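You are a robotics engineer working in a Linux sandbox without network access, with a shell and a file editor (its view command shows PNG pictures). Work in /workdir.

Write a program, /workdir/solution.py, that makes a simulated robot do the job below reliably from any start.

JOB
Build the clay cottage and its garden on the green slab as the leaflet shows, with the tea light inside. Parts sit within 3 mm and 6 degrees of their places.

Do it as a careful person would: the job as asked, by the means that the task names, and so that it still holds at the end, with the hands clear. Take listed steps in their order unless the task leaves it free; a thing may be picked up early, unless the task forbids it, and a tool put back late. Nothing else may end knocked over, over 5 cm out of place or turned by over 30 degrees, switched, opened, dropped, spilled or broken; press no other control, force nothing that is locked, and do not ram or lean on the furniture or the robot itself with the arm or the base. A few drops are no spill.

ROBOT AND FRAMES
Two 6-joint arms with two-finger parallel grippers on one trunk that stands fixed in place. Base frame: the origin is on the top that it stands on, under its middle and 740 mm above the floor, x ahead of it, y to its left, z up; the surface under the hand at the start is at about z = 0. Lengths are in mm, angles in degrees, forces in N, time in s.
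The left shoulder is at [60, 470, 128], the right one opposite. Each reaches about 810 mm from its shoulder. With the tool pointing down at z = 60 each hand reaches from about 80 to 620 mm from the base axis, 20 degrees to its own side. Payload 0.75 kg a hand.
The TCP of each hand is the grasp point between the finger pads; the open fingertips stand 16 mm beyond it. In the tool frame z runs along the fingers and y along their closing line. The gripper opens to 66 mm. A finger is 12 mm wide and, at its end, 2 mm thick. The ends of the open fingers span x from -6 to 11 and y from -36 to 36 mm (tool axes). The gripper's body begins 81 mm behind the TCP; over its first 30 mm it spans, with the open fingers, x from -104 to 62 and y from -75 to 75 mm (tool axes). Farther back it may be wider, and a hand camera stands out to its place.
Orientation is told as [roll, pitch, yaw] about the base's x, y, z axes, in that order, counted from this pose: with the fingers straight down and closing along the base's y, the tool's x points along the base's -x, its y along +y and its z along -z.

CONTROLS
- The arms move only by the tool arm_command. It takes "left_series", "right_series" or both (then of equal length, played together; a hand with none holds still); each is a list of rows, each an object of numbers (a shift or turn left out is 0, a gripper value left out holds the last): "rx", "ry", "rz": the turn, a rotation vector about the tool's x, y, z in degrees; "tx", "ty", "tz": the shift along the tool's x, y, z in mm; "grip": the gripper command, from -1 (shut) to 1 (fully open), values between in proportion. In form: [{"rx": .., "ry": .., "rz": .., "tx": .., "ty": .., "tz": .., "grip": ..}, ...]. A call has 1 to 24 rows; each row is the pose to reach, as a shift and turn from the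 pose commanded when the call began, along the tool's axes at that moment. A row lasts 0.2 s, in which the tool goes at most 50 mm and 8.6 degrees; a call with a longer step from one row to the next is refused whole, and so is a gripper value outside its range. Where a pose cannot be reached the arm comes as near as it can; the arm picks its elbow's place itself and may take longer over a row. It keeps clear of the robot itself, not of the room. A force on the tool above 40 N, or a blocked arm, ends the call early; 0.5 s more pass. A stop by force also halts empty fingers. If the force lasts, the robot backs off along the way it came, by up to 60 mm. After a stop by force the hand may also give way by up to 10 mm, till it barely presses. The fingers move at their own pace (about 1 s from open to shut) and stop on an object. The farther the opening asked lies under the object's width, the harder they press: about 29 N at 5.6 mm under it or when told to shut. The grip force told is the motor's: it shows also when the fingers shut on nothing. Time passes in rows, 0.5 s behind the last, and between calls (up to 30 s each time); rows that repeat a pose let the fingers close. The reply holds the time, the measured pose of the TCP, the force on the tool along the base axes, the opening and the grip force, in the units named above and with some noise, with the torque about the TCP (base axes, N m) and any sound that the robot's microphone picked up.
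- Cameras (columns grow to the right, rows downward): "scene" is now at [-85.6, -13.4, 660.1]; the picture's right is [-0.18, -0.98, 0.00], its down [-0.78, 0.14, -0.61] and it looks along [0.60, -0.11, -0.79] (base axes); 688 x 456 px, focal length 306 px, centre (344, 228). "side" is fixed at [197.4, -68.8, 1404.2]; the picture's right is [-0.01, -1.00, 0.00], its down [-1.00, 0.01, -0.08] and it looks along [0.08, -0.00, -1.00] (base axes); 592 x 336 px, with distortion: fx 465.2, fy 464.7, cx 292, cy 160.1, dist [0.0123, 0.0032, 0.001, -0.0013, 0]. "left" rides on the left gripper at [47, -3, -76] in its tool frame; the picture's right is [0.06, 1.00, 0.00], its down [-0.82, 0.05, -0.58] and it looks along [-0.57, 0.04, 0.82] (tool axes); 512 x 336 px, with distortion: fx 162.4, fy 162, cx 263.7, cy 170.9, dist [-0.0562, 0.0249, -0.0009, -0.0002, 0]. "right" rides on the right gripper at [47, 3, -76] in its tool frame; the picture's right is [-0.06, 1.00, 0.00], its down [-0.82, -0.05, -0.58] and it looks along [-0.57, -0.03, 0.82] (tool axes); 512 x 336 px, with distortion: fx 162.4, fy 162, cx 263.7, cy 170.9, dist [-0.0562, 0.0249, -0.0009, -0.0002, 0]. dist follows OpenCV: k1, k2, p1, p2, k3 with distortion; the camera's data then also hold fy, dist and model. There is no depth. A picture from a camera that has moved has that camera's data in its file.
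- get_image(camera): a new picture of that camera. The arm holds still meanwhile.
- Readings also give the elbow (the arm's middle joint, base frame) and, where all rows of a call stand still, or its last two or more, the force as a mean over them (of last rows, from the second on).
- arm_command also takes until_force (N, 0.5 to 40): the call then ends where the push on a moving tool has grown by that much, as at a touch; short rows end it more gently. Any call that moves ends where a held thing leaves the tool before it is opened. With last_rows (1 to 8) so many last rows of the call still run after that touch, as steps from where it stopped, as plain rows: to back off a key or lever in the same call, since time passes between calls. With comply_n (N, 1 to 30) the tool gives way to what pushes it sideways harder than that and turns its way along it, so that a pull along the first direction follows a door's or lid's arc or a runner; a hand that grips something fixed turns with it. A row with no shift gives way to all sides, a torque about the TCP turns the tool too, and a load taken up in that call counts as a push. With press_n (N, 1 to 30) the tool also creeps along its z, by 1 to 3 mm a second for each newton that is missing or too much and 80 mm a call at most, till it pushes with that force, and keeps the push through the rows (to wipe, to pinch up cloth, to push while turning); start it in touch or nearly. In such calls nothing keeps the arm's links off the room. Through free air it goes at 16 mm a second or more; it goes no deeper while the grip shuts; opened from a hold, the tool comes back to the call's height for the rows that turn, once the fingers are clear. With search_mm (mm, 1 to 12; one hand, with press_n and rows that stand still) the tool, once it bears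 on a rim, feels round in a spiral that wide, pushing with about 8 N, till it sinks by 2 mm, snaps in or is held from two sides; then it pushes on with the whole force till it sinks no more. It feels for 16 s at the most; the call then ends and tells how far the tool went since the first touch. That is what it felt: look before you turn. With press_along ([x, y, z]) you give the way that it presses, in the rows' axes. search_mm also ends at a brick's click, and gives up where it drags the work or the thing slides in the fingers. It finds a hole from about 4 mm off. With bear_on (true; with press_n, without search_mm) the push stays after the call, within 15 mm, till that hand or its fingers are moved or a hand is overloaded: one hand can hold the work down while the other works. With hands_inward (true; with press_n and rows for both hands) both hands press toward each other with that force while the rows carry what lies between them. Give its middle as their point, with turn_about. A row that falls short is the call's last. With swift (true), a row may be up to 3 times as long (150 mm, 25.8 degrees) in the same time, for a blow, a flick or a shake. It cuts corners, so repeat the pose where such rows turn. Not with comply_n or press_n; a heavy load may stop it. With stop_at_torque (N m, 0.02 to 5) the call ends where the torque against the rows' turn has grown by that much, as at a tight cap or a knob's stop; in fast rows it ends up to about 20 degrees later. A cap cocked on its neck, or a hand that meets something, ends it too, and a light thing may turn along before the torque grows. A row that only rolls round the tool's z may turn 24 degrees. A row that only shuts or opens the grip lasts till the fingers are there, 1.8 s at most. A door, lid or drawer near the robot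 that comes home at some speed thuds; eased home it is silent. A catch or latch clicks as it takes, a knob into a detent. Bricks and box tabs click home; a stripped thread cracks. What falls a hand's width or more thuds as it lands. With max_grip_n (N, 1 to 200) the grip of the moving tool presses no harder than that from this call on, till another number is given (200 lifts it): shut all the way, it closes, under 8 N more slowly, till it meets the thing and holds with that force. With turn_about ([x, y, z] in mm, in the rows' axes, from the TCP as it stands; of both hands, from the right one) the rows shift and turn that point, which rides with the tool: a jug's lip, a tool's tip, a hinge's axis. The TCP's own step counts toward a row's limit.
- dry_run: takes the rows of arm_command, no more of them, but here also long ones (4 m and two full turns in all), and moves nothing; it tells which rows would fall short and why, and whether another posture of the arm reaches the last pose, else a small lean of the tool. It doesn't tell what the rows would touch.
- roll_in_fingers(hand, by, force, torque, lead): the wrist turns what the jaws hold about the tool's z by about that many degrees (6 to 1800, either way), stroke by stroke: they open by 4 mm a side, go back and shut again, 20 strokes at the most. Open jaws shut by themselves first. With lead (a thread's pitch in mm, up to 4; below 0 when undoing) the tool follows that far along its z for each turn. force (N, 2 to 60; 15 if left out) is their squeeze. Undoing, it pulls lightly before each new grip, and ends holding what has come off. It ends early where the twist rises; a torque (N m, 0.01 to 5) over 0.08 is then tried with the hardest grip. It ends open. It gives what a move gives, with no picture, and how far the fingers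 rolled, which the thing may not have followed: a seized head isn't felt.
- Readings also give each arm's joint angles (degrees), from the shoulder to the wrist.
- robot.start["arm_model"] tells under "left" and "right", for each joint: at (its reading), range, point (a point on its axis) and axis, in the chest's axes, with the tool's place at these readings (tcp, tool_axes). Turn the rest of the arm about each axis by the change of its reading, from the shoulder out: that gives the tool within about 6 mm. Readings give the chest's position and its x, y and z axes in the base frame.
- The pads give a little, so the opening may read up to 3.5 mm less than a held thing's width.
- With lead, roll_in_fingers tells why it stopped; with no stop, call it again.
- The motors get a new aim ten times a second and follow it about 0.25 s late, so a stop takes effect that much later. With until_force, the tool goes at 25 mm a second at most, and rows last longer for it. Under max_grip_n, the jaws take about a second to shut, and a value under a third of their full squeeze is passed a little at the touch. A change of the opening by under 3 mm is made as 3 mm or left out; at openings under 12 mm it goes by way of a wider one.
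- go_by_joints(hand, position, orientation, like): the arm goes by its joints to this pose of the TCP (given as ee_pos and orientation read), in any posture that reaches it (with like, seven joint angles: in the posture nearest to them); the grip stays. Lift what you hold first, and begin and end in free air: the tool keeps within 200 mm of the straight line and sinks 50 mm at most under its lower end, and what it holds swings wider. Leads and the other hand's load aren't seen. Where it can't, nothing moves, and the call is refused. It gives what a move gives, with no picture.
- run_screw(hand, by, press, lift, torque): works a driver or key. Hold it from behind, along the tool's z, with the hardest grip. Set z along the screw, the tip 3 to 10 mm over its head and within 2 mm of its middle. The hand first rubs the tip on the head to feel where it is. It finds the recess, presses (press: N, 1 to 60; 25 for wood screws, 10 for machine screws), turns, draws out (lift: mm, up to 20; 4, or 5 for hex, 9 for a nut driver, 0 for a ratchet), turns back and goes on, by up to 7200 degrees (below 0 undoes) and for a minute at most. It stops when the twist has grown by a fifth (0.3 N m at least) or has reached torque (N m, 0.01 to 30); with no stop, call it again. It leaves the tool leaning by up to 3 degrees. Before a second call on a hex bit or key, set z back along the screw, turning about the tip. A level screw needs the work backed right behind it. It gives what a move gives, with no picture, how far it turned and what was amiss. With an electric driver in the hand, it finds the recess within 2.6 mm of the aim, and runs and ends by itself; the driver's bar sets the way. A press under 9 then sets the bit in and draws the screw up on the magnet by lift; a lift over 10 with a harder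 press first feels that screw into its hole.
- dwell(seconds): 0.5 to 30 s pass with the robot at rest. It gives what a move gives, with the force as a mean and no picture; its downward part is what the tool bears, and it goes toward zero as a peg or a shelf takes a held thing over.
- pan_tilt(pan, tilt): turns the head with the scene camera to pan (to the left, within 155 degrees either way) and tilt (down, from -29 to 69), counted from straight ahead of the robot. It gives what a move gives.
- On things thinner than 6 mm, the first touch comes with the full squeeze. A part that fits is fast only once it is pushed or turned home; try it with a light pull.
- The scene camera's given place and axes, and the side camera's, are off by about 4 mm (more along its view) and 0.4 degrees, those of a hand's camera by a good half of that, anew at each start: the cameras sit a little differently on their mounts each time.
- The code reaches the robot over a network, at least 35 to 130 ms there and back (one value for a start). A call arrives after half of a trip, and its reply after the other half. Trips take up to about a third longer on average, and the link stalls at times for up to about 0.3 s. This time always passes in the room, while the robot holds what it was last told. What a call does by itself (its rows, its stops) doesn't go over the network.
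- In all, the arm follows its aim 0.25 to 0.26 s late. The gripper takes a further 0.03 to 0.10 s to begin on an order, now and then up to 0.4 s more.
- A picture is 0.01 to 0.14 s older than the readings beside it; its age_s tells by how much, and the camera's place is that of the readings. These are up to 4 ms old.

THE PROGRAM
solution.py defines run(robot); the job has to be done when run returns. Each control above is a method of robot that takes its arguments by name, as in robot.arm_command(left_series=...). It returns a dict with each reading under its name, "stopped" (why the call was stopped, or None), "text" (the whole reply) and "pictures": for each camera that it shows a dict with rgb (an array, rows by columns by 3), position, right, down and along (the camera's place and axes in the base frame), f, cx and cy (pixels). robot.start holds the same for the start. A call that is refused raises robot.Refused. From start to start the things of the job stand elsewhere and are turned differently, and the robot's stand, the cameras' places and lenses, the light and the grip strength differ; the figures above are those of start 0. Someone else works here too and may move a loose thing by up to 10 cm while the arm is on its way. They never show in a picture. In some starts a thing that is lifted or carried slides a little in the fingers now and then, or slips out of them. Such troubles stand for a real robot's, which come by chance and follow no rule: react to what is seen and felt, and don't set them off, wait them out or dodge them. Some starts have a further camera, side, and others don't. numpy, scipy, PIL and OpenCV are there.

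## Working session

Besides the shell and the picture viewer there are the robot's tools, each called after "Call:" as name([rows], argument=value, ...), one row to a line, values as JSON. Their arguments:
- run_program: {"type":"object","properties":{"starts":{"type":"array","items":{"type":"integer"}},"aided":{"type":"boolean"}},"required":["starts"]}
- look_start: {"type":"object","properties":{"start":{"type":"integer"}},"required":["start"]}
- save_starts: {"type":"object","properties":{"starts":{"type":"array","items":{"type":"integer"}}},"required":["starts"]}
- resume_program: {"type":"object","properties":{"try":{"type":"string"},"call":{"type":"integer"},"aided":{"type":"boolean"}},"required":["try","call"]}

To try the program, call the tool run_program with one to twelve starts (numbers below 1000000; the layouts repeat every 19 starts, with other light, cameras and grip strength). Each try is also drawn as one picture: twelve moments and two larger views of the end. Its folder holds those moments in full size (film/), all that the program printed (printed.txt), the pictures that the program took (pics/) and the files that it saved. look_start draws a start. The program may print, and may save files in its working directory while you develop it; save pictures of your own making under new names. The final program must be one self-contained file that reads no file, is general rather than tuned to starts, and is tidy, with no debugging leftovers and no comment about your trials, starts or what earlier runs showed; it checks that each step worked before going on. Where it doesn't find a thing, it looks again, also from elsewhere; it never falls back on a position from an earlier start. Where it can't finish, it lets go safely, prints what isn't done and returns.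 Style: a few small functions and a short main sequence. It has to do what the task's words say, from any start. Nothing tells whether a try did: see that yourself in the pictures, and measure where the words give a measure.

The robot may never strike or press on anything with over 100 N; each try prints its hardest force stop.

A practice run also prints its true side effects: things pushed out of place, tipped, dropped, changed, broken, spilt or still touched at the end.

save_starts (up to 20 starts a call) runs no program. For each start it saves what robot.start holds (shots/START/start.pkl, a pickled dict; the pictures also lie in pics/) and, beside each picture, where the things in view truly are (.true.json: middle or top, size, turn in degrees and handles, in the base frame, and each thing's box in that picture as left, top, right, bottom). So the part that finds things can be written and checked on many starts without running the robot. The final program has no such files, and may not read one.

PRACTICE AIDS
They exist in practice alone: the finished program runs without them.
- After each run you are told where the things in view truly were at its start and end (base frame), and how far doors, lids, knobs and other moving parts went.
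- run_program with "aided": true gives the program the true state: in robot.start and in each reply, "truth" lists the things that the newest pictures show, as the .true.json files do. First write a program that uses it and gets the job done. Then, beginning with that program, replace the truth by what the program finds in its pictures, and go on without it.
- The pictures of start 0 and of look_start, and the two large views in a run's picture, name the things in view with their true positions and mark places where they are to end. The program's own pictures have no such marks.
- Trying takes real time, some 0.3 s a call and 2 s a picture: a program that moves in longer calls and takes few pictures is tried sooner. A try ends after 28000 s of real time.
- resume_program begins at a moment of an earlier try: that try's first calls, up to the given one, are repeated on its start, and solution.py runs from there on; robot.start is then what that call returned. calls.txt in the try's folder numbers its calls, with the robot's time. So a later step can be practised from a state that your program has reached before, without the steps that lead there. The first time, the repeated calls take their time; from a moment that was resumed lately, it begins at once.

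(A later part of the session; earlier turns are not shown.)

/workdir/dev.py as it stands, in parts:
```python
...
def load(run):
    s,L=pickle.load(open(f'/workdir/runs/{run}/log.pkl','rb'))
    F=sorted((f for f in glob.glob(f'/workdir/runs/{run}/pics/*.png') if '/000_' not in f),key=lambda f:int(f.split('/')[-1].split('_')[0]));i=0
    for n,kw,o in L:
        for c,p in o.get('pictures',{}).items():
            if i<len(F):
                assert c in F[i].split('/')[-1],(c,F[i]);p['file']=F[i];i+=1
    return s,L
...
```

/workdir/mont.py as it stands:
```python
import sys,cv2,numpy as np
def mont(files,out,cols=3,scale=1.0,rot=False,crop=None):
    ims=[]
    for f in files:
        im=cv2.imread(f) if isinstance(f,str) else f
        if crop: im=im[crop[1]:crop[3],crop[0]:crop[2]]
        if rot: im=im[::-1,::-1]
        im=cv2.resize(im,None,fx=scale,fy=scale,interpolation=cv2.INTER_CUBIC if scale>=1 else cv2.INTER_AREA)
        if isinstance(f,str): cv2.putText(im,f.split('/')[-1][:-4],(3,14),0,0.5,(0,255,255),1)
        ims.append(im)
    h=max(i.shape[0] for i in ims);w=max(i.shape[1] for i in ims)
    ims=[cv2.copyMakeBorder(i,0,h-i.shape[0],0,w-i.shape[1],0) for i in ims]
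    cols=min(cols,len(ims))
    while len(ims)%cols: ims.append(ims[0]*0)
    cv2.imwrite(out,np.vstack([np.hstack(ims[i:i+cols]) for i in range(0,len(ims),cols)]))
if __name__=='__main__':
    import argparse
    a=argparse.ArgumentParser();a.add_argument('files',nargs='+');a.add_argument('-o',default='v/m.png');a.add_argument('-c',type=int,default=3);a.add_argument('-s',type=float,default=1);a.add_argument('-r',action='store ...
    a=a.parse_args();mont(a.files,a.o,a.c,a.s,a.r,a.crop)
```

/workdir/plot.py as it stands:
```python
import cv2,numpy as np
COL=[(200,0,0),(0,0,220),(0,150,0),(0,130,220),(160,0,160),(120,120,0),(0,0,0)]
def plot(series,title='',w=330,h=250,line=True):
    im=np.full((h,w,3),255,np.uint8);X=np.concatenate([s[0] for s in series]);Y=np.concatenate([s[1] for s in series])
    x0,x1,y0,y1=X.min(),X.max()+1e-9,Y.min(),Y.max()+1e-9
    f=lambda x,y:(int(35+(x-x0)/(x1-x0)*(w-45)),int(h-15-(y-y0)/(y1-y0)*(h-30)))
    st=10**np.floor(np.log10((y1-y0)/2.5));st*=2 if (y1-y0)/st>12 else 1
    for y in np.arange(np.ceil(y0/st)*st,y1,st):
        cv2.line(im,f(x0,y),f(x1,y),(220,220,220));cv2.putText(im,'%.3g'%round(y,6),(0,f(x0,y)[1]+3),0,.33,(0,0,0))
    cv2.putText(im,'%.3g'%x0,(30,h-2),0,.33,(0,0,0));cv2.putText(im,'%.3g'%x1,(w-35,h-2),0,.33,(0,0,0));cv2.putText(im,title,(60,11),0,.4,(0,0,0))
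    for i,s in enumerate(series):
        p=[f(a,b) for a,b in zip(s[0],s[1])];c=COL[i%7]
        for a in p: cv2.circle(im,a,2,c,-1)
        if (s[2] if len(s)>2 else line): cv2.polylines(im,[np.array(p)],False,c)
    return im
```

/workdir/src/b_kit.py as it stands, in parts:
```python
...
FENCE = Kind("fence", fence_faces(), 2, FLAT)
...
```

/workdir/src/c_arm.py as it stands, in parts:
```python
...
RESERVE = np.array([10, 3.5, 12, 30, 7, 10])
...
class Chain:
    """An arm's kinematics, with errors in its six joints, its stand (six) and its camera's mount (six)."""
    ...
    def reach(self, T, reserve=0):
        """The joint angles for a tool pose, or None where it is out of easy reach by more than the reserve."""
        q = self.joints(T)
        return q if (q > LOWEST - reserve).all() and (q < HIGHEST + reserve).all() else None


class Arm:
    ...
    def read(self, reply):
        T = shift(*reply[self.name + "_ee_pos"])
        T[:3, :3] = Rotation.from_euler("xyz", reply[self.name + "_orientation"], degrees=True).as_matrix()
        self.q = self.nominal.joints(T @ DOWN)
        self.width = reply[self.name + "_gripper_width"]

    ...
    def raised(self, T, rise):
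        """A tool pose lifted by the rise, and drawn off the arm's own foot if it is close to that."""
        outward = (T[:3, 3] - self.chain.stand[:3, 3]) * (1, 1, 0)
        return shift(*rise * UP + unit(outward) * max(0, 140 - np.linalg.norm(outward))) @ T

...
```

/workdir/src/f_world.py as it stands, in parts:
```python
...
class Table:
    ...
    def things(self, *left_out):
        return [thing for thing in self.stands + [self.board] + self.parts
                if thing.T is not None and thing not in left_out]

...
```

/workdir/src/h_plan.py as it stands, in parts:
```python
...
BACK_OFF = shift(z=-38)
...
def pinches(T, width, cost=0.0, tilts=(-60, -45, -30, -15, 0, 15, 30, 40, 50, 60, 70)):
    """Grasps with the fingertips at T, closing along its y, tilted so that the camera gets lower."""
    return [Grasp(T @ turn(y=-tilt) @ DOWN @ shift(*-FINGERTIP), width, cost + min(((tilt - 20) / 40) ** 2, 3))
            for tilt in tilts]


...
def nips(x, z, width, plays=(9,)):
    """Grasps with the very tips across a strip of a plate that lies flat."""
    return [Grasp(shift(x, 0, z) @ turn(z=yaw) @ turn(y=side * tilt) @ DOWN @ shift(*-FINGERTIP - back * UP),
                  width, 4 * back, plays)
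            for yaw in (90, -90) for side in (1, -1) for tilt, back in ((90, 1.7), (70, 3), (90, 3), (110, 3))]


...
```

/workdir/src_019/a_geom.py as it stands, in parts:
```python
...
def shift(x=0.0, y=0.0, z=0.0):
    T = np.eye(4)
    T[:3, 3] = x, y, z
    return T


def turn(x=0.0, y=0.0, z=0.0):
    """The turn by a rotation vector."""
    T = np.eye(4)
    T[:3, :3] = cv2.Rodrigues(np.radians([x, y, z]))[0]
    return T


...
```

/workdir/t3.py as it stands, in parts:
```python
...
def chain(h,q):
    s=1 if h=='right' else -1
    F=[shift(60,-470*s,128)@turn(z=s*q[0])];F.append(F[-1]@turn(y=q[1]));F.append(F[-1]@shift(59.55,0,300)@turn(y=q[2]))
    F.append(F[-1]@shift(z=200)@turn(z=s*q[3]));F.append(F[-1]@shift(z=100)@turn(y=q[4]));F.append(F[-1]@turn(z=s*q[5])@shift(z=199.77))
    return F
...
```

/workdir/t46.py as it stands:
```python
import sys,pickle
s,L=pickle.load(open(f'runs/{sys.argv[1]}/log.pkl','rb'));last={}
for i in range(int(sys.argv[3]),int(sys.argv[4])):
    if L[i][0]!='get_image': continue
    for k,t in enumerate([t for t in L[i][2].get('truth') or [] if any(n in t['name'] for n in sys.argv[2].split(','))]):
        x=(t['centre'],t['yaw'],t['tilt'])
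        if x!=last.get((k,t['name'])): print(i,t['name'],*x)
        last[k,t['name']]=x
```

```bash
cd /workdir && cat mk.sh par.sh; echo ----; cat t42.py; echo ----; cat t54.py; echo ----; cat t55.py; echo; echo ----; cat dev.py; echo ---; cat t17.py; echo; cat rep.py
```

```text
#!/bin/bash
cd /workdir; cat src/*.py harness.py > solution.py; python -m py_compile solution.py && date
#!/bin/bash
# par.sh script args... : one process per arg, two at a time
export OMP_NUM_THREADS=1 OPENBLAS_NUM_THREADS=1; s=$1; shift; printf '%s\n' "$@" | xargs -P2 -n1 python $s
----
from dev import *
nm=lambda h:h[0].name[0]+'%d'%round(lean(h[1].T@DOWN)*np.sign(-h[1].T[2,0]))+'@%d'%round(apply(h[1].T,FINGERTIP)[2])
B,V,p=restore(sys.argv[1],int(sys.argv[2]));W=B.table;th=W.obstacles(*W.parts[-3:])
for seat in W.steps[-1][1:2]:
  print(seat.T[:3,3],apply(inv(W.board.T),seat.T[:3,3]))
  for a in B.arms:
    for g in GRASPS[TOADSTOOL]:
        R=[]
        for k in range(0,360,5):
            S=turn(z=k);tool=seat.T@S@g.T;Q=np.array([a.chain.joints(T) for T in (tool, shift(z=28) @ tool, tool @ BACK_OFF, tool @ shift(z=-18))])
            m=np.minimum(Q-LOWEST,HIGHEST-Q).min(0)
            if m.min()<-8: continue
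            r=[a.bare_room(q,th,g.openings[-1]) for q in Q];q=Q[np.argmin(r)]
            R.append((round(min(r),1),k,'j%d:%d'%(m.argmin()+1,m.min()),np.argmin(r),*sorted('%.1f%s'%(float(a.bare_room(q,[t],g.openings[-1])),t.kind.name[:3]) for t in th if a.bare_room(q,[t],g.openings[-1])<4)))
        R.sort(key=lambda r:-r[0])
        if R and R[0][0]>-3: print('  ',nm((a,g)),*R[0])
----
# seat-side feasibility on random slab poses
from dev import *
rng=np.random.default_rng(int(sys.argv[1]));N=int(os.environ.get('N',40));bad=0;t0=time.time()
for it in range(N):
    B=Builder(Fake(0));W=B.table;th=shot_truth(1);by=rng.choice([0,-50])
    for t in W.stands+[W.board]+W.parts:
        u=[u for u in th if u.kind is t.kind]
        if u: th.remove(u[0]);t.T=shift(y=by)@u[0].T
    for a in B.arms: a.chain=Chain(a.chain.side,rng.normal(size=18)*np.repeat([.6,2,1,.1,2,.2],3))
    while 1:
        x,y,yaw=371+rng.uniform(0,50),by+rng.uniform(-30,30),rng.uniform(-180,180);W.slab.T=shift(x,y,29)@turn(z=yaw)
        d=apply(W.slab.T,SLAB.solid.dots)
        if clearance(np.insert(d,3,0,1),[W.rack,W.roof])>2 and d[:,0].max()<536: break
    out=[]
    for seat in W.unfilled():
        p=[p for p in W.loose() if p.kind is seat.kind][0];things=W.obstacles(p)
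        ok=any(stances([h],p.kind,seat.T,seat.depth+HEADROOM,things) for h in sorted(itertools.product(B.arms,GRASPS[p.kind]),key=lambda h:h[1].cost))
        if not ok: out.append('%s%s'%(seat.kind.name[:5],seat.T[:2,3].round()))
        p.T=seat.T;W.built[seat]=p
    if out: bad+=1;print('%.0f %.0f %.0f'%(x,y,yaw),*out)
print('bad',bad,'of',N,'%.0fs'%(time.time()-t0))
----
from dev import *
nm=lambda h:h[0].name[0]+'%d'%round(lean(h[1].T@DOWN)*np.sign(-h[1].T[2,0]))+'@%d'%round(apply(h[1].T,FINGERTIP)[0])
for x,y,yaw,by in ((384,26,28,0),(382,10,44,0),(394,-26,51,-50),(394,-36,59,-50)):
    B=Builder(Fake(0));W=B.table;th=shot_truth(1)
    for t in W.stands+[W.board]+W.parts:
        u=[u for u in th if u.kind is t.kind]
        if u: th.remove(u[0]);t.T=shift(y=by)@u[0].T
    W.slab.T=shift(x,y,29)@turn(z=yaw)
    for seat in W.unfilled():
        p=[p for p in W.loose() if p.kind is seat.kind][0];th=W.obstacles(p)
        if p.kind is FENCE: break
        p.T=seat.T;W.built[seat]=p
    R=[]
    for a in B.arms:
      for g in GRASPS[FENCE]:
        for S in FENCE.turns:
            tool=seat.T@S@g.T;Q=np.array([a.chain.joints(T) for T in (tool, shift(z=28) @ tool, tool @ BACK_OFF, tool @ shift(z=-18))])
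            m=np.minimum(Q-LOWEST,HIGHEST-Q).min(0)
            if m.min()<-8: continue
            r=[a.bare_room(q,th,g.openings[-1]) for q in Q];q=Q[np.argmin(r)]
            R.append((round(min(r),1),nm((a,g)),'j%d:%d'%(m.argmin()+1,m.min()),np.argmin(r),*sorted('%.1f%s'%(float(a.bare_room(q,[t],g.openings[-1])),t.kind.name[:3]) for t in th if a.bare_room(q,[t],g.openings[-1])<4)))
    print(x,y,yaw)
    for r in sorted(R)[::-1][:5]: print('   ',*r)

----
import glob,pickle,json,time,sys
_LOG=[];VERBOSE=False
def note(*a):
    if VERBOSE: print(*[round(x,2) if isinstance(x,float) else x for x in a])
def snap(*a): pass
for _f in sorted(glob.glob('/workdir/src/[a-y]_*.py')): exec(compile(open(_f).read(),_f,'exec'))
np.set_printoptions(precision=2,suppress=True,linewidth=200)
NAMES={'garden slab':SLAB,'tea light':LIGHT,'back wall':BACK,'doorway wall':FRONT,'clay door':DOOR,'gable':GABLE,'roof':ROOF,'chimney':CHIMNEY,'trunk':TRUNK,'crown':CROWN,'fence':FENCE,'toadstool':TOADSTOOL,'board':BOARD}
def true_things(tr):
    out=[]
    for t in tr:
        k=[v for n,v in NAMES.items() if n in t['name']]
        if not k: continue
        k=k[0];th=Thing(k,shift(*t['centre'])@turn(z=t['yaw'] if k is not BOARD else -90)@shift(*-k.solid.middle));th.tilt=t['tilt'];out.append(th)
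        if k is BOARD: out.pop()
        if k is DOOR:
            c=np.array(t['centre'])+[115,-230,0];out+=[Thing(BOARD,shift(c[0],c[1],9)@turn(z=-90)),Thing(RACK,shift(c[0],c[1]+230,27)@turn(z=-90)),Thing(BLOCK,shift(c[0]-10,c[1]-355,27)@turn(z=-90))]
            out[-1].tilt=out[-2].tilt=out[-3].tilt=0
    return out
class Fake:
    Refused=KeyError
    def __init__(s,n): s.start=pickle.load(open(f'/workdir/shots/{n}/start.pkl','rb'))
def shot_truth(n): return true_things(json.load(open(glob.glob(f'/workdir/shots/{n}/pics/*scene.true.json')[0]))['things'])
import os
from mont import mont
from plot import plot
def load(run):
    s,L=pickle.load(open(f'/workdir/runs/{run}/log.pkl','rb'))
    F=sorted((f for f in glob.glob(f'/workdir/runs/{run}/pics/*.png') if '/000_' not in f),key=lambda f:int(f.split('/')[-1].split('_')[0]));i=0
    for n,kw,o in L:
        for c,p in o.get('pictures',{}).items():
            if i<len(F):
                assert c in F[i].split('/')[-1],(c,F[i]);p['file']=F[i];i+=1
    return s,L
def withrgb(p): return dict(p,rgb=cv2.imread(p['file'])[...,::-1].copy())
def run_views(run):
    s,L=load(run);r=type('R',(),dict(start=s,Refused=KeyError));A={h:Arm(r,h) for h in('left','right')};V=[]
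    for n,kw,o in L:
        if 'left_ee_pos' in o:
            for a in A.values(): a.read(o)
        if n=='get_image':
            c=kw['camera'];p=withrgb(o['pictures'][c])
            if c=='scene': v=View(p,camera_pose(p))
            else: a=A[c];v=View(p,a.tool@a.lens);v.mask_fingers(a.lens,a.width,3);v.q=a.q
            v.cam=c;v.truth=o.get('truth');v.pic=p;V.append(v)
    return A,V
def overlay(v,things,sc=2,box=None,others=(),col=(255,0,255)):
    im=v.image.astype(np.uint8)[...,::-1].copy();im[cv2.morphologyEx(v.mask,cv2.MORPH_GRADIENT,np.ones((2,2)))>0]=(255,255,0)
    im=cv2.resize(im,None,fx=sc,fy=sc,interpolation=cv2.INTER_CUBIC)
    for t in things:
        for u in v.edges(t,list(things)+list(others),3/sc).pixels: cv2.circle(im,tuple(int(round(x)) for x in (u+.5)*sc-.5),0,col,-1)
    if box is not None:
        m=300*sc;im=cv2.copyMakeBorder(im,m,m,m,m,0);b=(np.clip(box,-290,900)*sc).astype(int)+m;im=im[b[1]:b[3],b[0]:b[2]]
    return np.ascontiguousarray(im[::-1,::-1]) if v.size[0]==512 else im
def cal_views(run):
    A,V=run_views(run);th=true_things(V[0].truth);E,VT,TT=pickle.load(open(f'/workdir/runs/{run}/cal.pkl','rb'))
    for a,e in zip(A.values(),E): a.chain=Chain(a.chain.side,e)
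    for t,T in zip(th+V,TT+VT): t.T=T
    for v in V[1:]: v.mask[3:-3,3:-3]=0;v.mask_fingers(A[v.cam].lens,66,0)
    return A,V,th
KINDS={k.name:k for k in (SLAB,RACK,BLOCK,BOARD,*GRASPS)}
@functools.cache
def _loaded(run): return load(run)+(pickle.load(open(f'/workdir/runs/{run}/snap.pkl','rb')),)
def restore(run,i):
    """builder, views and extra thing of a snapshot"""
    s,L,S=_loaded(run);S=S[i];B=Builder(type('R',(),dict(start=s,Refused=KeyError)));W=B.table
    for t,(n,T) in zip(W.stands+[W.board]+W.parts,S['things']): t.T=T
    for a,(e,q,w,h,hold) in zip(B.arms,S['arms']): a.chain=Chain(a.chain.side,e);a.q=a.target=a.aim=q;a.width=w;a.held=None if h is None else W.parts[h];a.hold=hold
    V=[]
    for m,T,balls,q in S['views']:
        o=L[m[0]][2];v=View(withrgb(o['pictures'][m[1]]),T,balls,B.lookout.woods[m[1]]);v.q=q;v.cam=m[1];v.truth=o.get('truth');v.meta=m
        if m[1]!='scene': v.mask_fingers(*m[2:])
        V.append(v)
    return B,V,S['extra'] and Thing(KINDS[S['extra'][0]],S['extra'][1])
---
# route planning on true layouts
from dev import *
for n in sys.argv[1:]:
    t0=time.time();B=Builder(Fake(n));W=B.table;th=shot_truth(n)
    for t in W.stands+[W.board]+W.parts:
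        u=[u for u in th if u.kind is t.kind]
        if u:
            u=u[0];th.remove(u);t.T=u.T
            if u.tilt>10:
                t.T=shift(*u.middle)@turn(z=heading(u.T[:,0]))@turn(x=u.tilt)@shift(*-u.solid.middle)
    out=[]
    if 1:
        for seat in W.unfilled():
            P=[p for p in W.loose() if p.kind is seat.kind]
            if all(p.T is None for p in P): p=P[0];out.append(seat.kind.name[:2]+':?')
            else:
                p=min([p for p in P if p.T is not None],key=lambda p:apart(p.T,seat.T)[0]);t1=time.time()
                try: L=route(W,B.arms,p,seat);s=''.join(l.arm.name[0]+'%d'%round(lean(l.grasp.T@DOWN)*np.sign(-l.grasp.T[2,0]))+('@%d'%round(x) if abs(x:=apply(l.grasp.T,FINGERTIP)[0])>10 else '')+('' if l.seat is seat else '_' if l.seat else '>') for l in L)
                except Trouble: s='XXXX'
                out.append(seat.kind.name[:2]+':'+s+('(%.0fs)'%(time.time()-t1) if time.time()-t1>8 else ''))
            p.T=seat.T;W.built[seat]=p
    print(n,' '.join(out),'%.0fs'%(time.time()-t0))

"""usage: python rep.py file <<EOF  with blocks  <<<<\nold\n====\nnew\n>>>>"""
import sys,re
t=sys.stdin.read();f=sys.argv[1] if len(sys.argv)>1 else None
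for m in re.finditer(r'^<<<<(.*?)\n(.*?)^====\n(.*?)^>>>>',t,re.S|re.M):
    if m[1].strip(): f=m[1].strip()
    s=open(f).read();old,new=m[2],m[3]
    if '\n...\n' in old:
        a,b=old.split('\n...\n');
        if s.count(a+'\n')!=1: print('FAIL start',s.count(a+'\n'),f,a[:80]);continue
        i=s.index(a+'\n');j=s.find(b,i+len(a))
        if j<0: print('FAIL end',f,b[:80]);continue
        s=s[:i]+new+s[j+len(b):]
    elif s.count(old)!=1: print('FAIL',s.count(old),f,old[:100]);continue
    else: s=s.replace(old,new)
    open(f,'w').write(s)
```

```bash
cd /workdir && cp -r src src_021 && python rep.py <<'EOF'
<<<< src/b_kit.py
ROUND = 24
====
ROUND = 48
>>>>
<<<< src/h_plan.py
    postures = [arm.chain.reach(pose) for pose in (tool, arm.raised(tool, rise), tool @ BACK_OFF, tool @ shift(z=-18))]
====
    poses = tool, arm.raised(tool, rise), tool @ BACK_OFF, tool @ shift(z=-18)
    postures = [arm.chain.reach(pose, RESERVE / 3) for pose in poses]
>>>>
<<<< src/h_plan.py
    return 8 / room + (4 / (margins + 4)).sum()
====
    return 8 / room + np.where(margins < 0, 10 - 3 * margins, 4 / (abs(margins) + 4)).sum()
>>>>
<<<< src/h_plan.py
    FENCE: [grasp for x in range(-28, 29, 14) for grasp in pinches(shift(x, 0, 30), 6, abs(x) / 14)] + nips(28, 8, 8),
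====
    FENCE: [grasp for x in range(-28, 29, 14) for grasp in pinches(shift(x, 0, 30), 6, abs(x) / 14)
            + pinches(shift(x, 0, 35), 6, 4 + abs(x) / 14, (-7, 7, 15, 22))] + nips(28, 8, 8),
>>>>
EOF
(python t42.py 021_start120 142; python t55.py) 2>&1 | tail -50
```

```text
[439.26  26.65  17.  ] [-27.58  76.59   8.  ]
   l-45@26 -2.0 315 j3:3 0 -2.0fen
   l-30@26 -1.0 340 j2:22 0 -1.0roo 0.2fen
   l-15@26 1.2 315 j3:-3 0 1.2fen 1.6roo
   l15@26 0.8 135 j3:-4 0 0.8roo 1.7fen
   l30@26 -0.9 155 j2:20 0 -0.9fen 0.3roo
   l40@26 -1.7 135 j3:2 0 -1.7fen
   l50@26 -2.1 165 j2:25 3 -2.1fen
   l60@26 -1.8 170 j2:26 2 -1.8fen
   l65@28 -2.0 175 j2:27 0 -2.0sla 0.4roo 3.4fen
   r-45@26 2.6 205 j3:-1 0 2.6roo
   r40@26 -1.3 20 j3:3 0 -1.3roo
   r50@26 3.6 25 j3:1 0 3.6roo
   r60@26 5.7 25 j2:1 0
   r70@26 6.5 25 j2:0 0
   r65@28 8.1 25 j2:1 0
384 26 28
    2.4 r22@28 j3:2 0 2.4roo
    -0.7 r15@0 j3:3 0 -0.7roo 3.2chi
    -4.0 r-7@14 j3:-6 0 -4.0chi 0.8roo
    -5.3 r22@14 j3:12 0 -5.3roo
    -5.7 r15@0 j3:4 0 -5.7roo 3.2chi
382 10 44
    2.4 r22@28 j3:0 0 2.4roo
    -0.7 r15@0 j3:1 0 -0.7roo 3.2chi
    -5.3 r22@14 j3:11 0 -5.3roo
    -5.7 r15@0 j3:2 0 -5.7roo 3.2chi
    -8.1 r22@0 j2:19 0 -5.3roo -8.1chi
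394 -26 51
    4.1 r15@14 j3:0 0
    2.4 r22@28 j3:10 0 2.4roo
    1.3 r7@-14 j3:-3 0 1.3roo 3.3chi
    0.6 r15@14 j3:0 0 0.6roo
    -0.7 r15@0 j3:11 0 -0.7roo 3.2chi
394 -36 59
    4.1 r15@14 j3:-1 0
    2.4 r22@28 j3:10 0 2.4roo
    1.3 r7@-14 j3:-4 0 1.3roo 3.3chi
    0.6 r15@14 j3:0 0 0.6roo
    -0.7 r15@0 j3:11 0 -0.7roo 3.2chi
```

```bash
cd /workdir && time N=120 ./par.sh t54.py 1 2
```

```text
390 27 32 fence[470.   8.]
bad 1 of 120 77s
388 9 45 fence[470.   9.]
bad 1 of 120 80s
real	1m20.112s
user	2m36.258s
sys	0m0.846s
```

```bash
cd /workdir && ls shots | tr '\n' ' '; echo; ls runs | tr '\n' ' '; cat > t56.py <<'EOF'
from dev import *
import collections
D=collections.defaultdict(list)
for r in sorted(os.listdir('runs')):
    try: s,L=pickle.load(open(f'runs/{r}/log.pkl','rb'))
    except Exception as e: continue
    if 'truth' not in s: continue
    n=int(r.split('start')[1].split('_')[0])
    t=[t for t in s['truth'] if 'garden slab' in t['name']]
    if t: D[n%19].append((n,t[0]['centre'],t[0]['yaw']))
for k in sorted(D): print(k,D[k])
EOF
python t56.py
```

```text
0 1 10 11 12 13 14 15 16 17 18 19 2 3 4 5 6 7 8 9 
002_start1 003_start1 004_start1 005_start1 005_start2 005_start3 006_start1 006_start2 007_start2 007_start3 008_start12 008_start15 008_start17 008_start18 008_start4 008_start7 008_start9 009_start1 009_start2 010_start1 011_start1 011_start5 012_start1 012_start6 013_start1 013_start5 013_start6 013_start7 014_start0 014_start1 014_start13 014_start5 015_start0 015_start1 015_start13 015_start5 016_start9 017_start20 017_start21 017_start22 017_start23 017_start27 017_start28 017_start29 017_start31 017_start34 017_start35 017_start36 017_start37 018_start40 018_start42 018_start54 018_start56 019_start41 019_start46 019_start47 019_start55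 019_start61 020_start100 020_start101 020_start102 020_start103 020_start105 020_start106 020_start107 020_start108 021_start114 021_start115 021_start119 021_start120 021_start121 021_start122 021_start124 021_start126 021_start128 021_start129 0 [(0, [401.0, -7.0, 19.0], -96.0), (0, [401.0, -7.0, 19.0], -96.0), (114, [401.0, -7.0, 19.0], -96.0)]
1 [(1, [361.0, 0.0, 19.0], -90.0), (1, [361.0, 0.0, 19.0], -90.0), (1, [361.0, 0.0, 19.0], -90.0), (1, [361.0, 0.0, 19.0], -90.0), (1, [361.0, 0.0, 19.0], -90.0), (1, [361.0, 0.0, 19.0], -90.0), (1, [361.0, 0.0, 19.0], -90.0), (115, [361.0, 0.0, 19.0], -90.0)]
2 [(2, [361.0, 0.0, 19.0], -90.0), (2, [361.0, 0.0, 19.0], -90.0), (40, [361.0, 0.0, 19.0], -90.0)]
3 [(3, [366.0, 16.0, 19.0], -14.0), (22, [366.0, 16.0, 19.0], -14.0), (41, [366.0, 16.0, 19.0], -14.0)]
4 [(4, [385.0, 11.0, 19.0], 100.0), (23, [385.0, 11.0, 19.0], 100.0), (42, [385.0, 11.0, 19.0], 100.0), (61, [385.0, 11.0, 19.0], 100.0)]
5 [(5, [311.0, -50.0, 19.0], -90.0), (5, [311.0, -50.0, 19.0], -90.0), (5, [311.0, -50.0, 19.0], -90.0), (5, [311.0, -50.0, 19.0], -90.0), (100, [311.0, -50.0, 19.0], -90.0), (119, [311.0, -50.0, 19.0], -90.0)]
6 [(6, [380.0, 26.0, 19.0], 94.0), (6, [380.0, 26.0, 19.0], 94.0), (101, [380.0, 26.0, 19.0], 94.0), (120, [380.0, 26.0, 19.0], 94.0)]
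7 [(7, [409.0, 14.0, 19.0], -101.0), (7, [409.0, 14.0, 19.0], -101.0), (102, [409.0, 14.0, 19.0], -101.0), (121, [409.0, 14.0, 19.0], -101.0)]
8 [(46, [418.0, -24.0, 19.0], 90.0), (103, [418.0, -24.0, 19.0], 90.0), (122, [418.0, -24.0, 19.0], 90.0)]
9 [(9, [357.0, -35.0, 19.0], 107.0), (9, [357.0, -35.0, 19.0], 107.0), (28, [357.0, -35.0, 19.0], 107.0), (47, [357.0, -35.0, 19.0], 107.0)]
10 [(105, [354.0, 18.0, 19.0], -77.0), (124, [354.0, 18.0, 19.0], -77.0)]
11 [(106, [361.0, 0.0, 19.0], -90.0)]
12 [(12, [401.0, -31.0, 19.0], -173.0), (107, [401.0, -31.0, 19.0], -173.0), (126, [401.0, -31.0, 19.0], -173.0)]
13 [(13, [368.0, 18.0, 19.0], -75.0), (13, [368.0, 18.0, 19.0], -75.0), (108, [368.0, 18.0, 19.0], -75.0)]
14 [(128, [378.0, -58.0, 19.0], -95.0)]
15 [(15, [325.0, 8.0, 19.0], -63.0), (129, [325.0, 8.0, 19.0], -63.0)]
16 [(35, [361.0, 0.0, 19.0], -90.0), (54, [361.0, 0.0, 19.0], -90.0)]
17 [(17, [404.0, 17.0, 19.0], -179.0), (55, [404.0, 17.0, 19.0], -179.0)]
18 [(18, [363.0, -51.0, 19.0], -173.0), (56, [363.0, -51.0, 19.0], -173.0)]
```

```bash
cd /workdir && python - <<'EOF'
s=open('t17.py').read()
s=s.replace("    out=[]\n","""    out=[]
    if 'SEED' in os.environ:
        rng=np.random.default_rng(int(os.environ['SEED'])*100+int(n));G=shift(*rng.normal(size=2)*3)@turn(z=rng.normal()*.4)
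        for a in B.arms: a.chain=Chain(a.chain.side,rng.normal(size=18)*np.repeat([.8,2.3,2,.2,2,.2],3))
        for t in W.things(): t.T=G@t.T
""")
open('t17.py','w').write(s)
EOF
time SEED=1 ./par.sh t17.py 0 1 2 3 4 5 6 7 8 9 10 11 12 13 14 15 16 17 18
```

```text
0 te:l0 do:l15 ba:l30 do:l15 ga:l30 ga:l15 ro:r30 ch:r30 tr:r15 cr:r15 fe:r15 to:r30 to:r15 to:r30 29s
1 te:r15 do:l15 ba:l15 do:l15 ga:l30 ga:l15 ro:r30 ch:r15 tr:r15 cr:r15 fe:r15 to:r30 to:r15 to:r30 34s
3 te:l0 do:l15 do:l15 ba:l15 ga:l15 ga:l15 ro:r15_l15 ch:r30 tr:r30 cr:r40 fe:r0 to:r-80>l15(17s) to:r15 to:r15 43s
2 te:r15 do:l15 ba:l15 do:l15 ga:l30 ga:l15 ro:r30 ch:r30 tr:r15 cr:r15 fe:r15 to:l30 to:r120>l15(21s) to:r15 51s
5 te:r0 do:l15 ba:l15 do:l15 ga:l40 ga:l15 ro:r15 ch:r15 tr:r15 cr:r15 fe:r15 to:r15 to:r15 to:r15 35s
4 te:r0 do:l30 ba:l15 do:l30 ga:l70 ga:l15 ro:r15 ch:r30 tr:r30 cr:r40 fe:r40@-14>l50@-14 to:r65_l-15(17s) to:r60 to:r30 43s
6 te:r0 do:l15 ba:l15 do:l15 ga:l40 ga:l15 ro:r15 ch:r30 tr:r40 cr:l50 fe:r40@-14>l50@-14 to:l15 to:r50 to:r15 33s
7 te:l0 do:l15 ba:l30 do:l15 ga:l30 ga:l15 ro:r30 ch:r30 tr:r15 cr:r15 fe:r15 to:l30 to:r30 to:r15 31s
8 do:l30 te:r15 do:l30 ba:l30 ga:l70 ga:l30 ro:r15 ch:r15 tr:r40 cr:r40 fe:r40@-14>l50@-14 to:l30 to:r50 to:r15 30s
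9 te:r0 do:r40 ba:l30 do:l30 ga:r50 ga:r40 ro:r15 ch:r30 tr:r30 cr:r30 fe:r50@-14>l40@-14 to:l30 to:r70_r40(11s) to:r-30 36s
10 te:l15 do:l15 do:l15 ba:l15 ga:l30 ga:l15 ro:r30 ch:r30 tr:r15 cr:r15 fe:r15 to:r30 to:r15 to:r50 29s
11 te:r15 do:l15 ba:l15 do:l15 ga:l30 ga:l15 ro:r30 ch:r15 tr:r15 cr:r15 fe:r15 to:r30 to:r15 to:r-30 28s
12 te:r0 do:r40 ba:r70@-29 do:l30 ga:l40 ga:l30 ro:r30 ch:r15 tr:r15 cr:r15 fe:r15 to:l30 to:r30 to:r0 29s
13 te:l0 do:l15 do:l15 ba:l15 ga:l30 ga:l15 ro:r45 ch:r30 tr:r15 cr:r15 fe:r15 to:r30 to:r15 to:r15 30s
14 te:r0 do:l15 ba:l30 do:l30 ga:l50 ga:l30 ro:r30 ch:r15 tr:r15 cr:r15 fe:r15 to:r15 to:r30 to:r30 27s
15 te:r0 do:l15 do:l15 ba:l15 ga:l40 ga:l15 ro:r30 ch:r70 tr:r15 cr:r15 fe:r15 to:r15 to:r15 to:r15 28s
16 te:l0 do:l15 ba:l15 do:l15 ga:l30 ga:l15 ro:r30 ch:r60 tr:r15 cr:r15 fe:r15 to:r30 to:r15 to:r15 28s
17 te:r15 do:l15 ba:l30 do:l15 ga:l40 ga:l30 ro:r30 ch:r90 tr:r15 cr:r15 fe:r30 to:l15 to:l50 to:r30 28s
18 te:r0 do:r30 ba:r70 do:l30 ga:l40 ga:l30 ro:r15 ch:r15 tr:r15 cr:r15 fe:r15 to:l30 to:r50_l15(9s) to:r0 32s
real	5m26.645s
user	10m27.681s
sys	0m1.153s
```

```bash
cd /workdir && cat nv.py; cat sh.py; cat harness.py; for r in 120 129 126 119; do echo == $r; grep -n "TROUBLE" runs/021_start$r/notes.txt 2>/dev/null | head; done; ls runs/021_start129
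```

```text
"""nv.py run [from-pattern [to-pattern]] : compact notes"""
import sys,re
L=open(f'/workdir/runs/{sys.argv[1]}/notes.txt').read().split('\n');out=[]
for l in L:
    l=re.sub(r' doubt \([^)]*\)','',l)
    if '-c' not in sys.argv: l=re.sub(r' corr \([^)]*\)','',l)
    l=re.sub(r'(\(|(?<=\d) )(-?\d+\.\d\d)(?=[ )])',lambda m:m[1]+'%g'%(round(float(m[2]),1)+0),l) if 'gauge' in l or 'shut' in l else l
    out.append(l)
a,b=(int(x) for x in sys.argv[2:4])
print('\n'.join(l for l in out if l[:1]=='[' and a<=int(l[1:l.index(']')])<=b))
"""sh.py run snap[,snap..] [half-size px] [scale] [raw]: overlays"""
from dev import *
run=sys.argv[1];h=int(sys.argv[3]) if len(sys.argv)>3 else 60;sc=int(sys.argv[4]) if len(sys.argv)>4 else 4;mode=sys.argv[5] if len(sys.argv)>5 else 'o';ims=[]
for i in sys.argv[2].split(','):
    i,_,sel=i.partition(':');B,V,x=restore(run,int(i));th=B.table.things()
    if x:
        same=[t for t in th if t.kind is x.kind]
        if same: th.remove(min(same,key=lambda t:apart(t.T,x.T)[0]))
        th.append(x)
    if sel: V=[V[int(c)] for c in sel]
    for m in mode:
        for v in V:
            c=v.project(x.middle)[0].round() if x else None
            ims.append(overlay(v,th if m=='o' else [],sc,np.r_[c-h,c+h] if h else None))
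mont(ims,'v/m.png',max(1,1560//ims[0].shape[1]))


# ---- development harness
import pickle, time, traceback, builtins
np.set_printoptions(precision=2, suppress=True, linewidth=200)
_LOG = []
_TXT = []
def note(*a):
    _TXT.append('[%d] ' % len(_LOG) + ' '.join('%.2f' % x if isinstance(x, float) else '(' + ' '.join('%g' % (round(float(y), 1 if abs(x).max() > 1 else 2) + 0) for y in x.ravel()) + ')' if isinstance(x, np.ndarray) else str(x) for x in a))
_SNAP = []; _REAL = {}
def snap(tag, views, extra=None):
    _TXT[-1] += ' #%d' % len(_SNAP)
    _SNAP.append(dict(tag=tag, at=len(_LOG), views=[(v.meta, v.T, v.balls, v.q) for v in views], things=[(t.kind.name, t.T) for t in _B.table.stands + [_B.table.board] + _B.table.parts],
                      extra=extra and (extra.kind.name, extra.T), arms=[(a.chain.errors, a.q, a.width, a.held and _B.table.parts.index(a.held), a.hold) for a in _B.arms]))
class _Tap:
    def __init__(s, r):
        s.r = r; s.start = r.start; s.Refused = r.Refused
    def __getattr__(s, n):
        def f(**kw):
            t0 = time.time()
            try: o = getattr(s.r, n)(**kw); _REAL[n] = _REAL.get(n, 0) + np.array([1, time.time() - t0])
            except s.Refused as e:
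                _LOG.append((n, kw, {'refused': str(e)})); note('REFUSED', e); raise
            d = {k: v for k, v in o.items() if k not in ('pictures', 'text')}
            d['text'] = '\n'.join(l for l in o['text'].split('\n') if not l.startswith(('t:', 'left_', 'right_', 'chest', 'head', 'left joints allow', 'right joints allow')))
            if n != 'get_image' and (d['text'] or o['stopped']): note('TEXT', o['stopped'], '|', d['text'])
            d['pictures'] = {c: {k: v for k, v in p.items() if k != 'rgb'} for c, p in (o.get('pictures') or {}).items()}
            _LOG.append((n, kw, d))
            return o
        return f
_run = run
def run(robot):
    t = time.time(); c = time.process_time()
    try: _run(_Tap(robot))
    except Exception:
        note(traceback.format_exc()); print(traceback.format_exc()[-400:])
    finally:
        note('real', time.time() - t, 'cpu', time.process_time() - c, 'rss', __import__('resource').getrusage(0).ru_maxrss // 1024, *[x for kv in _REAL.items() for x in kv])
        pickle.dump((robot.start, _LOG), open('log.pkl', 'wb')); open('notes.txt', 'w').write('\n'.join(_TXT) + '\n'); pickle.dump(_SNAP, open('snap.pkl', 'wb'))
== 120
210:[422] TROUBLE the chimney is not where it was seen
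328:[669] TROUBLE no grasp brings the toadstool to its place
332:[679] TROUBLE no grasp brings the toadstool to its place
336:[689] TROUBLE no grasp brings the toadstool to its place
340:[699] TROUBLE no grasp brings the toadstool to its place
344:[710] TROUBLE no grasp brings the toadstool to its place
348:[721] TROUBLE no grasp brings the toadstool to its place
352:[732] TROUBLE no grasp brings the toadstool to its place
356:[742] TROUBLE no grasp brings the toadstool to its place
360:[752] TROUBLE no grasp brings the toadstool to its place
== 129
197:[402] TROUBLE the chimney is not where it was seen
203:[421] TROUBLE the chimney is not where it was seen
210:[440] TROUBLE the chimney is not where it was seen
226:[500] TROUBLE the chimney is not where it was seen
== 126
176:[378] TROUBLE the roof is not where it was seen
== 119
172:[363] TROUBLE the right arm didn't get there (stopped in row 6 (right hand): the held thing left the tool; the commanded pose is now the measured one)
330:[680] TROUBLE the right arm didn't get there (out of reach)
calls.txt
film
film.png
log.pkl
notes.txt
pics
printed.txt
snap.pkl
solution.py
```

```bash
cd /workdir && python nv.py 021_start129 385 560 | cut -c1-260; grep -n "spot chimney" runs/021_start129/notes.txt | head -1; python t46.py 021_start129 chimney 0 600 | head -20
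```

```text
[387] inspect 0.62 (0.3 -0.6 -1.4 -0.1 0.2 0.6) #67
[395] refresh sl86 ra94 bl90 ba33 do38 ga40 ga36 do30 ro75 tr65 fe56 cr84 te45 ch67 to69 to54 to55 #68
[395] ==== FILL chimney
[402] locate chimney (435.8 -468.9 10.8) 91.78 0.38 from (435.9 -468.2 10) #69
[402] TROUBLE the chimney is not where it was seen
[406] refresh sl86 ra94 bl90 ba33 do38 ga40 ga36 do29 ro75 tr65 fe56 cr84 te45 to69 to54 to56
[406] spot chimney None None None (-13 -11.9 14.1 13.6 5.9 -1.7 5.3) #70
[406] ==== FILL chimney
[415] spot chimney (401.9 -333.7 31) 0.00 0.65 (5.9 -14.6 0 -15.1 -21.4 -9.8)
[421] locate chimney (398.4 -334.6 36) 98.23 0.27 from (401.9 -333.7 31) #71
[421] TROUBLE the chimney is not where it was seen
[424] refresh sl85 ra94 bl90 ba33 do38 ga39 ga36 do29 ro75 tr65 fe56 cr84 te45 to69 to54 to56
[424] spot chimney None None None (-13.4 -11.8 14.1 13.8 5.2 -1.7 5.3) #72
[424] ==== FILL chimney
[433] spot chimney None None None (5.2 -18.8 0 -20.3 -20.2 -9.3 0)
[433] spot chimney (437.4 -423.1 25) 0.00 0.53 (-17 0 14.6 14.4 8.4 -10.6 3.4)
[440] locate chimney (439.6 -462.7 13.9) 89.65 0.22 from (437.4 -423.1 25) #73
[440] TROUBLE the chimney is not where it was seen
[444] refresh sl86 ra94 bl90 ba33 do38 ga39 ga36 do30 ro76 tr65 fe56 cr84 te45 to69 to54 to57
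[444] spot chimney None None None (-13.3 -12.1 14 13.9 6.9 5.5 -1.7) #74
[444] ==== FILL chimney
[453] spot chimney None None None (6.1 -12.6 0.2 -12.7 -22.2 0)
[453] spot chimney None None None (-17.6 0 13.6 13.5 9.5 -5.7 -11.5)
[461] spot chimney None None None (-14.8 0 -5.3 -2.8 -7.3 -4.8)
[461] spot chimney None None None (0 -109.3 -18.6 -10.6 -18.4 -0.4)
[469] spot chimney None None None (-23.9 0 27.3 -6.3 17 -0.4 -11.3)
[469] spot chimney None None None (-28 0 6.3 3.5 8 -11.7 -13.4)
[475] spot chimney None None None (-31.4 0 -13.4 2.5 -15.9 -17.1 -19.7)
[475] spot chimney None None None (-10.9 0 0 0 0 0 0.8)
[485] spot chimney None None None (0 -23.6 -39.8 -31.6 -36.6 -39.5 -31.3)
[485] spot chimney None None None (0 0 -14.7 -13.2 -14.4 -14)
[493] spot chimney (340 16.7 139) 0.00 0.49 (0 3.6 -5 -8.7)
[500] locate chimney (343.9 10.2 39) 90.00 0.45 from (340 16.7 139) #75
[500] TROUBLE the chimney is not where it was seen
[504] refresh sl86 ra94 bl90 ba32 do38 ga41 ga36 do30 ro75 tr65 fe56 cr84 te45 to69 to54 to56
[504] spot chimney None None None (-13.2 -11.9 14.2 14.2 6.1 6.2 -2.3) #76
[504] ==== FILL chimney
[513] spot chimney None None None (6.1 -14.7 0.2 0 0 -21.1 -9.7)
[513] spot chimney (436 -448.9 19) 90.00 0.64 (-16.7 0 15.8 14.2 8.5 0 -9.6)
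[520] locate chimney (435.7 -468.6 10.3) 89.81 0.59 from (436 -448.9 19) #77
[520] route right 50 (0 0 22) seat
[525] recheck (0.06 -0.29 -0.66 -0.25 0.04 -0.05) 0.53 #78
[529] at grasp (0 -0.45 0.69 0.02 -0.05 -0.14)
[530] shut 19.10 (0.3 -0.7 0.6 0 -0.1 -0.1)
[537] stand merit (0.9 0.84) (0.56 0 -0.35)
[537] gauge slip (3.9 -0.2 0.1 0 8.1 0) merit 0.47 off (-1.2 1 25.7 0.1 8 -0.3) #79
[538] over gate 12
[540] stand merit (0.85 0.83) (0.05 -0.2 0.05)
[540] gauge slip (-2 0.1 -0.3 0 -8.1 0) merit 0.53 off (1.6 0.6 17.8 0.1 -7.7 -0.2) #80
[542] at (-0.8 -0.9 4.9)
[544] stand merit (0.88 0.8) (0.43 0.38 -0.33)
[544] gauge slip (0.4 0.1 -1.1 0 -0.7 0) merit 0.50 off (0.9 0.6 6 0 -1 -0.2) #81
[544] at (0.5 0.6 6.2)
[547] stand merit (0.9 0.82) (0.28 -0.35 -0.01)
[547] gauge slip (0.3 0.1 -0.4 0 0.2 0) merit 0.47 off (0.8 0.4 0.6 -0.6 -0.9 0.2) #82
[547] at (0.42 0.63 0.75)
[551] inspect 0.61 (0.53 -0.14 0.49 -0.51 -0.61 0.03) #83
[558] refresh sl82 ra94 bl90 ba34 do33 ga40 ga41 do45 ro72 tr65 fe56 cr84 te45 ch31 to69 to54 to56 #84
[558] ==== FILL trunk
18:[76] spot chimney (435.9 -468.2 10) 90.00 0.68 (-13.1 14 6 1.7 -1.5 -1.6)
5 square clay chimney [435.0, -463.0, 10.0] 172.0 90
533 square clay chimney [338.0, 19.0, 166.0] 27.0 1
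536 square clay chimney [338.0, 19.0, 164.0] 27.0 1
538 square clay chimney [339.0, 19.0, 156.0] 27.0 7
542 square clay chimney [339.0, 20.0, 145.0] 27.0 0
545 square clay chimney [339.0, 20.0, 139.0] 27.0 0
```

```bash
cd /workdir && python nv.py 021_start120 405 450 | cut -c1-260; grep -n "spot chimney" runs/021_start120/notes.txt | head -1; python t46.py 021_start120 chimney 0 450 | head -5; python nv.py 021_start126 362 400 | cut -c1-260; grep -n "spot roof" runs/021_start126/notes.txt | head -1; python t46.py 021_start126 roof 0 400 | head
```

```text
[408] inspect 0.67 (-0.8 -1.1 -0.4 0 0.2 -0.4) #71
[415] refresh sl92 ra95 bl94 ba33 do45 ga47 ga54 do45 ro80 tr65 fe58 cr82 te45 ch60 to69 to64 to60 #72
[415] ==== FILL chimney
[422] locate chimney (414.2 -422.4 19.5) 12.22 0.28 from (421.5 -452.7 16) #73
[422] TROUBLE the chimney is not where it was seen
[426] refresh sl92 ra95 bl94 ba33 do45 ga47 ga52 do45 ro80 tr65 fe58 cr82 te45 to69 to64 to60
[426] spot chimney (344 -508.7 10) 90.00 0.50 (-16.8 -15.6 5 6.8 5.2 -5.5 -5.6) #74
[426] ==== FILL chimney
[433] locate chimney (343.6 -508 10.6) 90.12 0.52 from (344 -508.7 10) #75
[433] route right 60 (0 0 22) seat
[438] recheck (0.48 -0.7 -0.08 0.29 -0.27 0.34) 0.48 #76
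[440] at grasp (0.11 -0.55 -0.2 0 0.05 0.08)
[441] shut 19.40 (-0.2 -0.1 -0.1 0 -0.1 0.1)
[448] stand merit (0.85 0.83) (0.14 -0.52 0)
[448] gauge slip (-1.5 0.1 -0.7 0 1.6 0) merit 0.51 off (0.8 -2 30.6 -0.4 1.5 -0.1) #77
[449] over gate 12
18:[79] spot chimney (421.5 -452.7 16) 0.00 0.60 (-16.6 13.1 6.7 9.5 -3.2 7.2)
5 square clay chimney [429.0, -452.0, 16.0] 76.0 0
417 square clay chimney [351.0, -507.0, 10.0] 87.0 90
444 square clay chimney [365.0, 22.0, 169.0] 94.0 1
449 square clay chimney [365.0, 20.0, 152.0] 93.0 1
[365] inspect 0.75 (0.28 0.14 -0.39 0.03 0.04 0.32) #59
[372] refresh sl90 ra88 bl86 ba64 do66 ga56 ga66 do29 ro84 tr67 fe57 cr89 te64 ch67 to57 to58 to66 #60
[372] ==== FILL roof
[378] locate roof (467.8 -222.1 42.2) 0.04 0.15 from (468.5 -222.4 41) #61
[378] TROUBLE the roof is not where it was seen
[382] refresh sl90 ra88 bl85 ba64 do66 ga57 ga65 do29 tr68 fe56 cr88 te64 ch67 to57 to59 to66
[382] spot roof (429 -261.8 41) 0.00 0.84 (-91.9 112.8 -16.1 -27.5 -6.6 -34.3) #62
[382] ==== FILL roof
[389] locate roof (428 -261.6 41.6) 0.13 0.51 from (429 -261.8 41) #63
[389] route right 30 (0 0 53) seat
[393] recheck (0.09 -0.57 -0.41 -0.03 -0.01 0.15) 0.66 #64
[394] at grasp (0.65 -0.47 0.07 0.11 -0.05 0.28)
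[395] shut 21.70 (1 -0.1 0.5 0.1 0.2 0)
13:[77] spot roof (468.5 -222.4 41) 0.00 0.85 (119.2 -25.2 -22.1 -29.4 -25.7)
5 red clay roof [467.0, -223.0, 41.0] -103.0 0
377 red clay roof [427.0, -262.0, 41.0] -103.0 0
397 red clay roof [433.0, -43.0, 161.0] -173.0 0
```

```bash
cd /workdir && python sh.py 021_start129 69,77 48 4 ro
```

```text
(no output)
```

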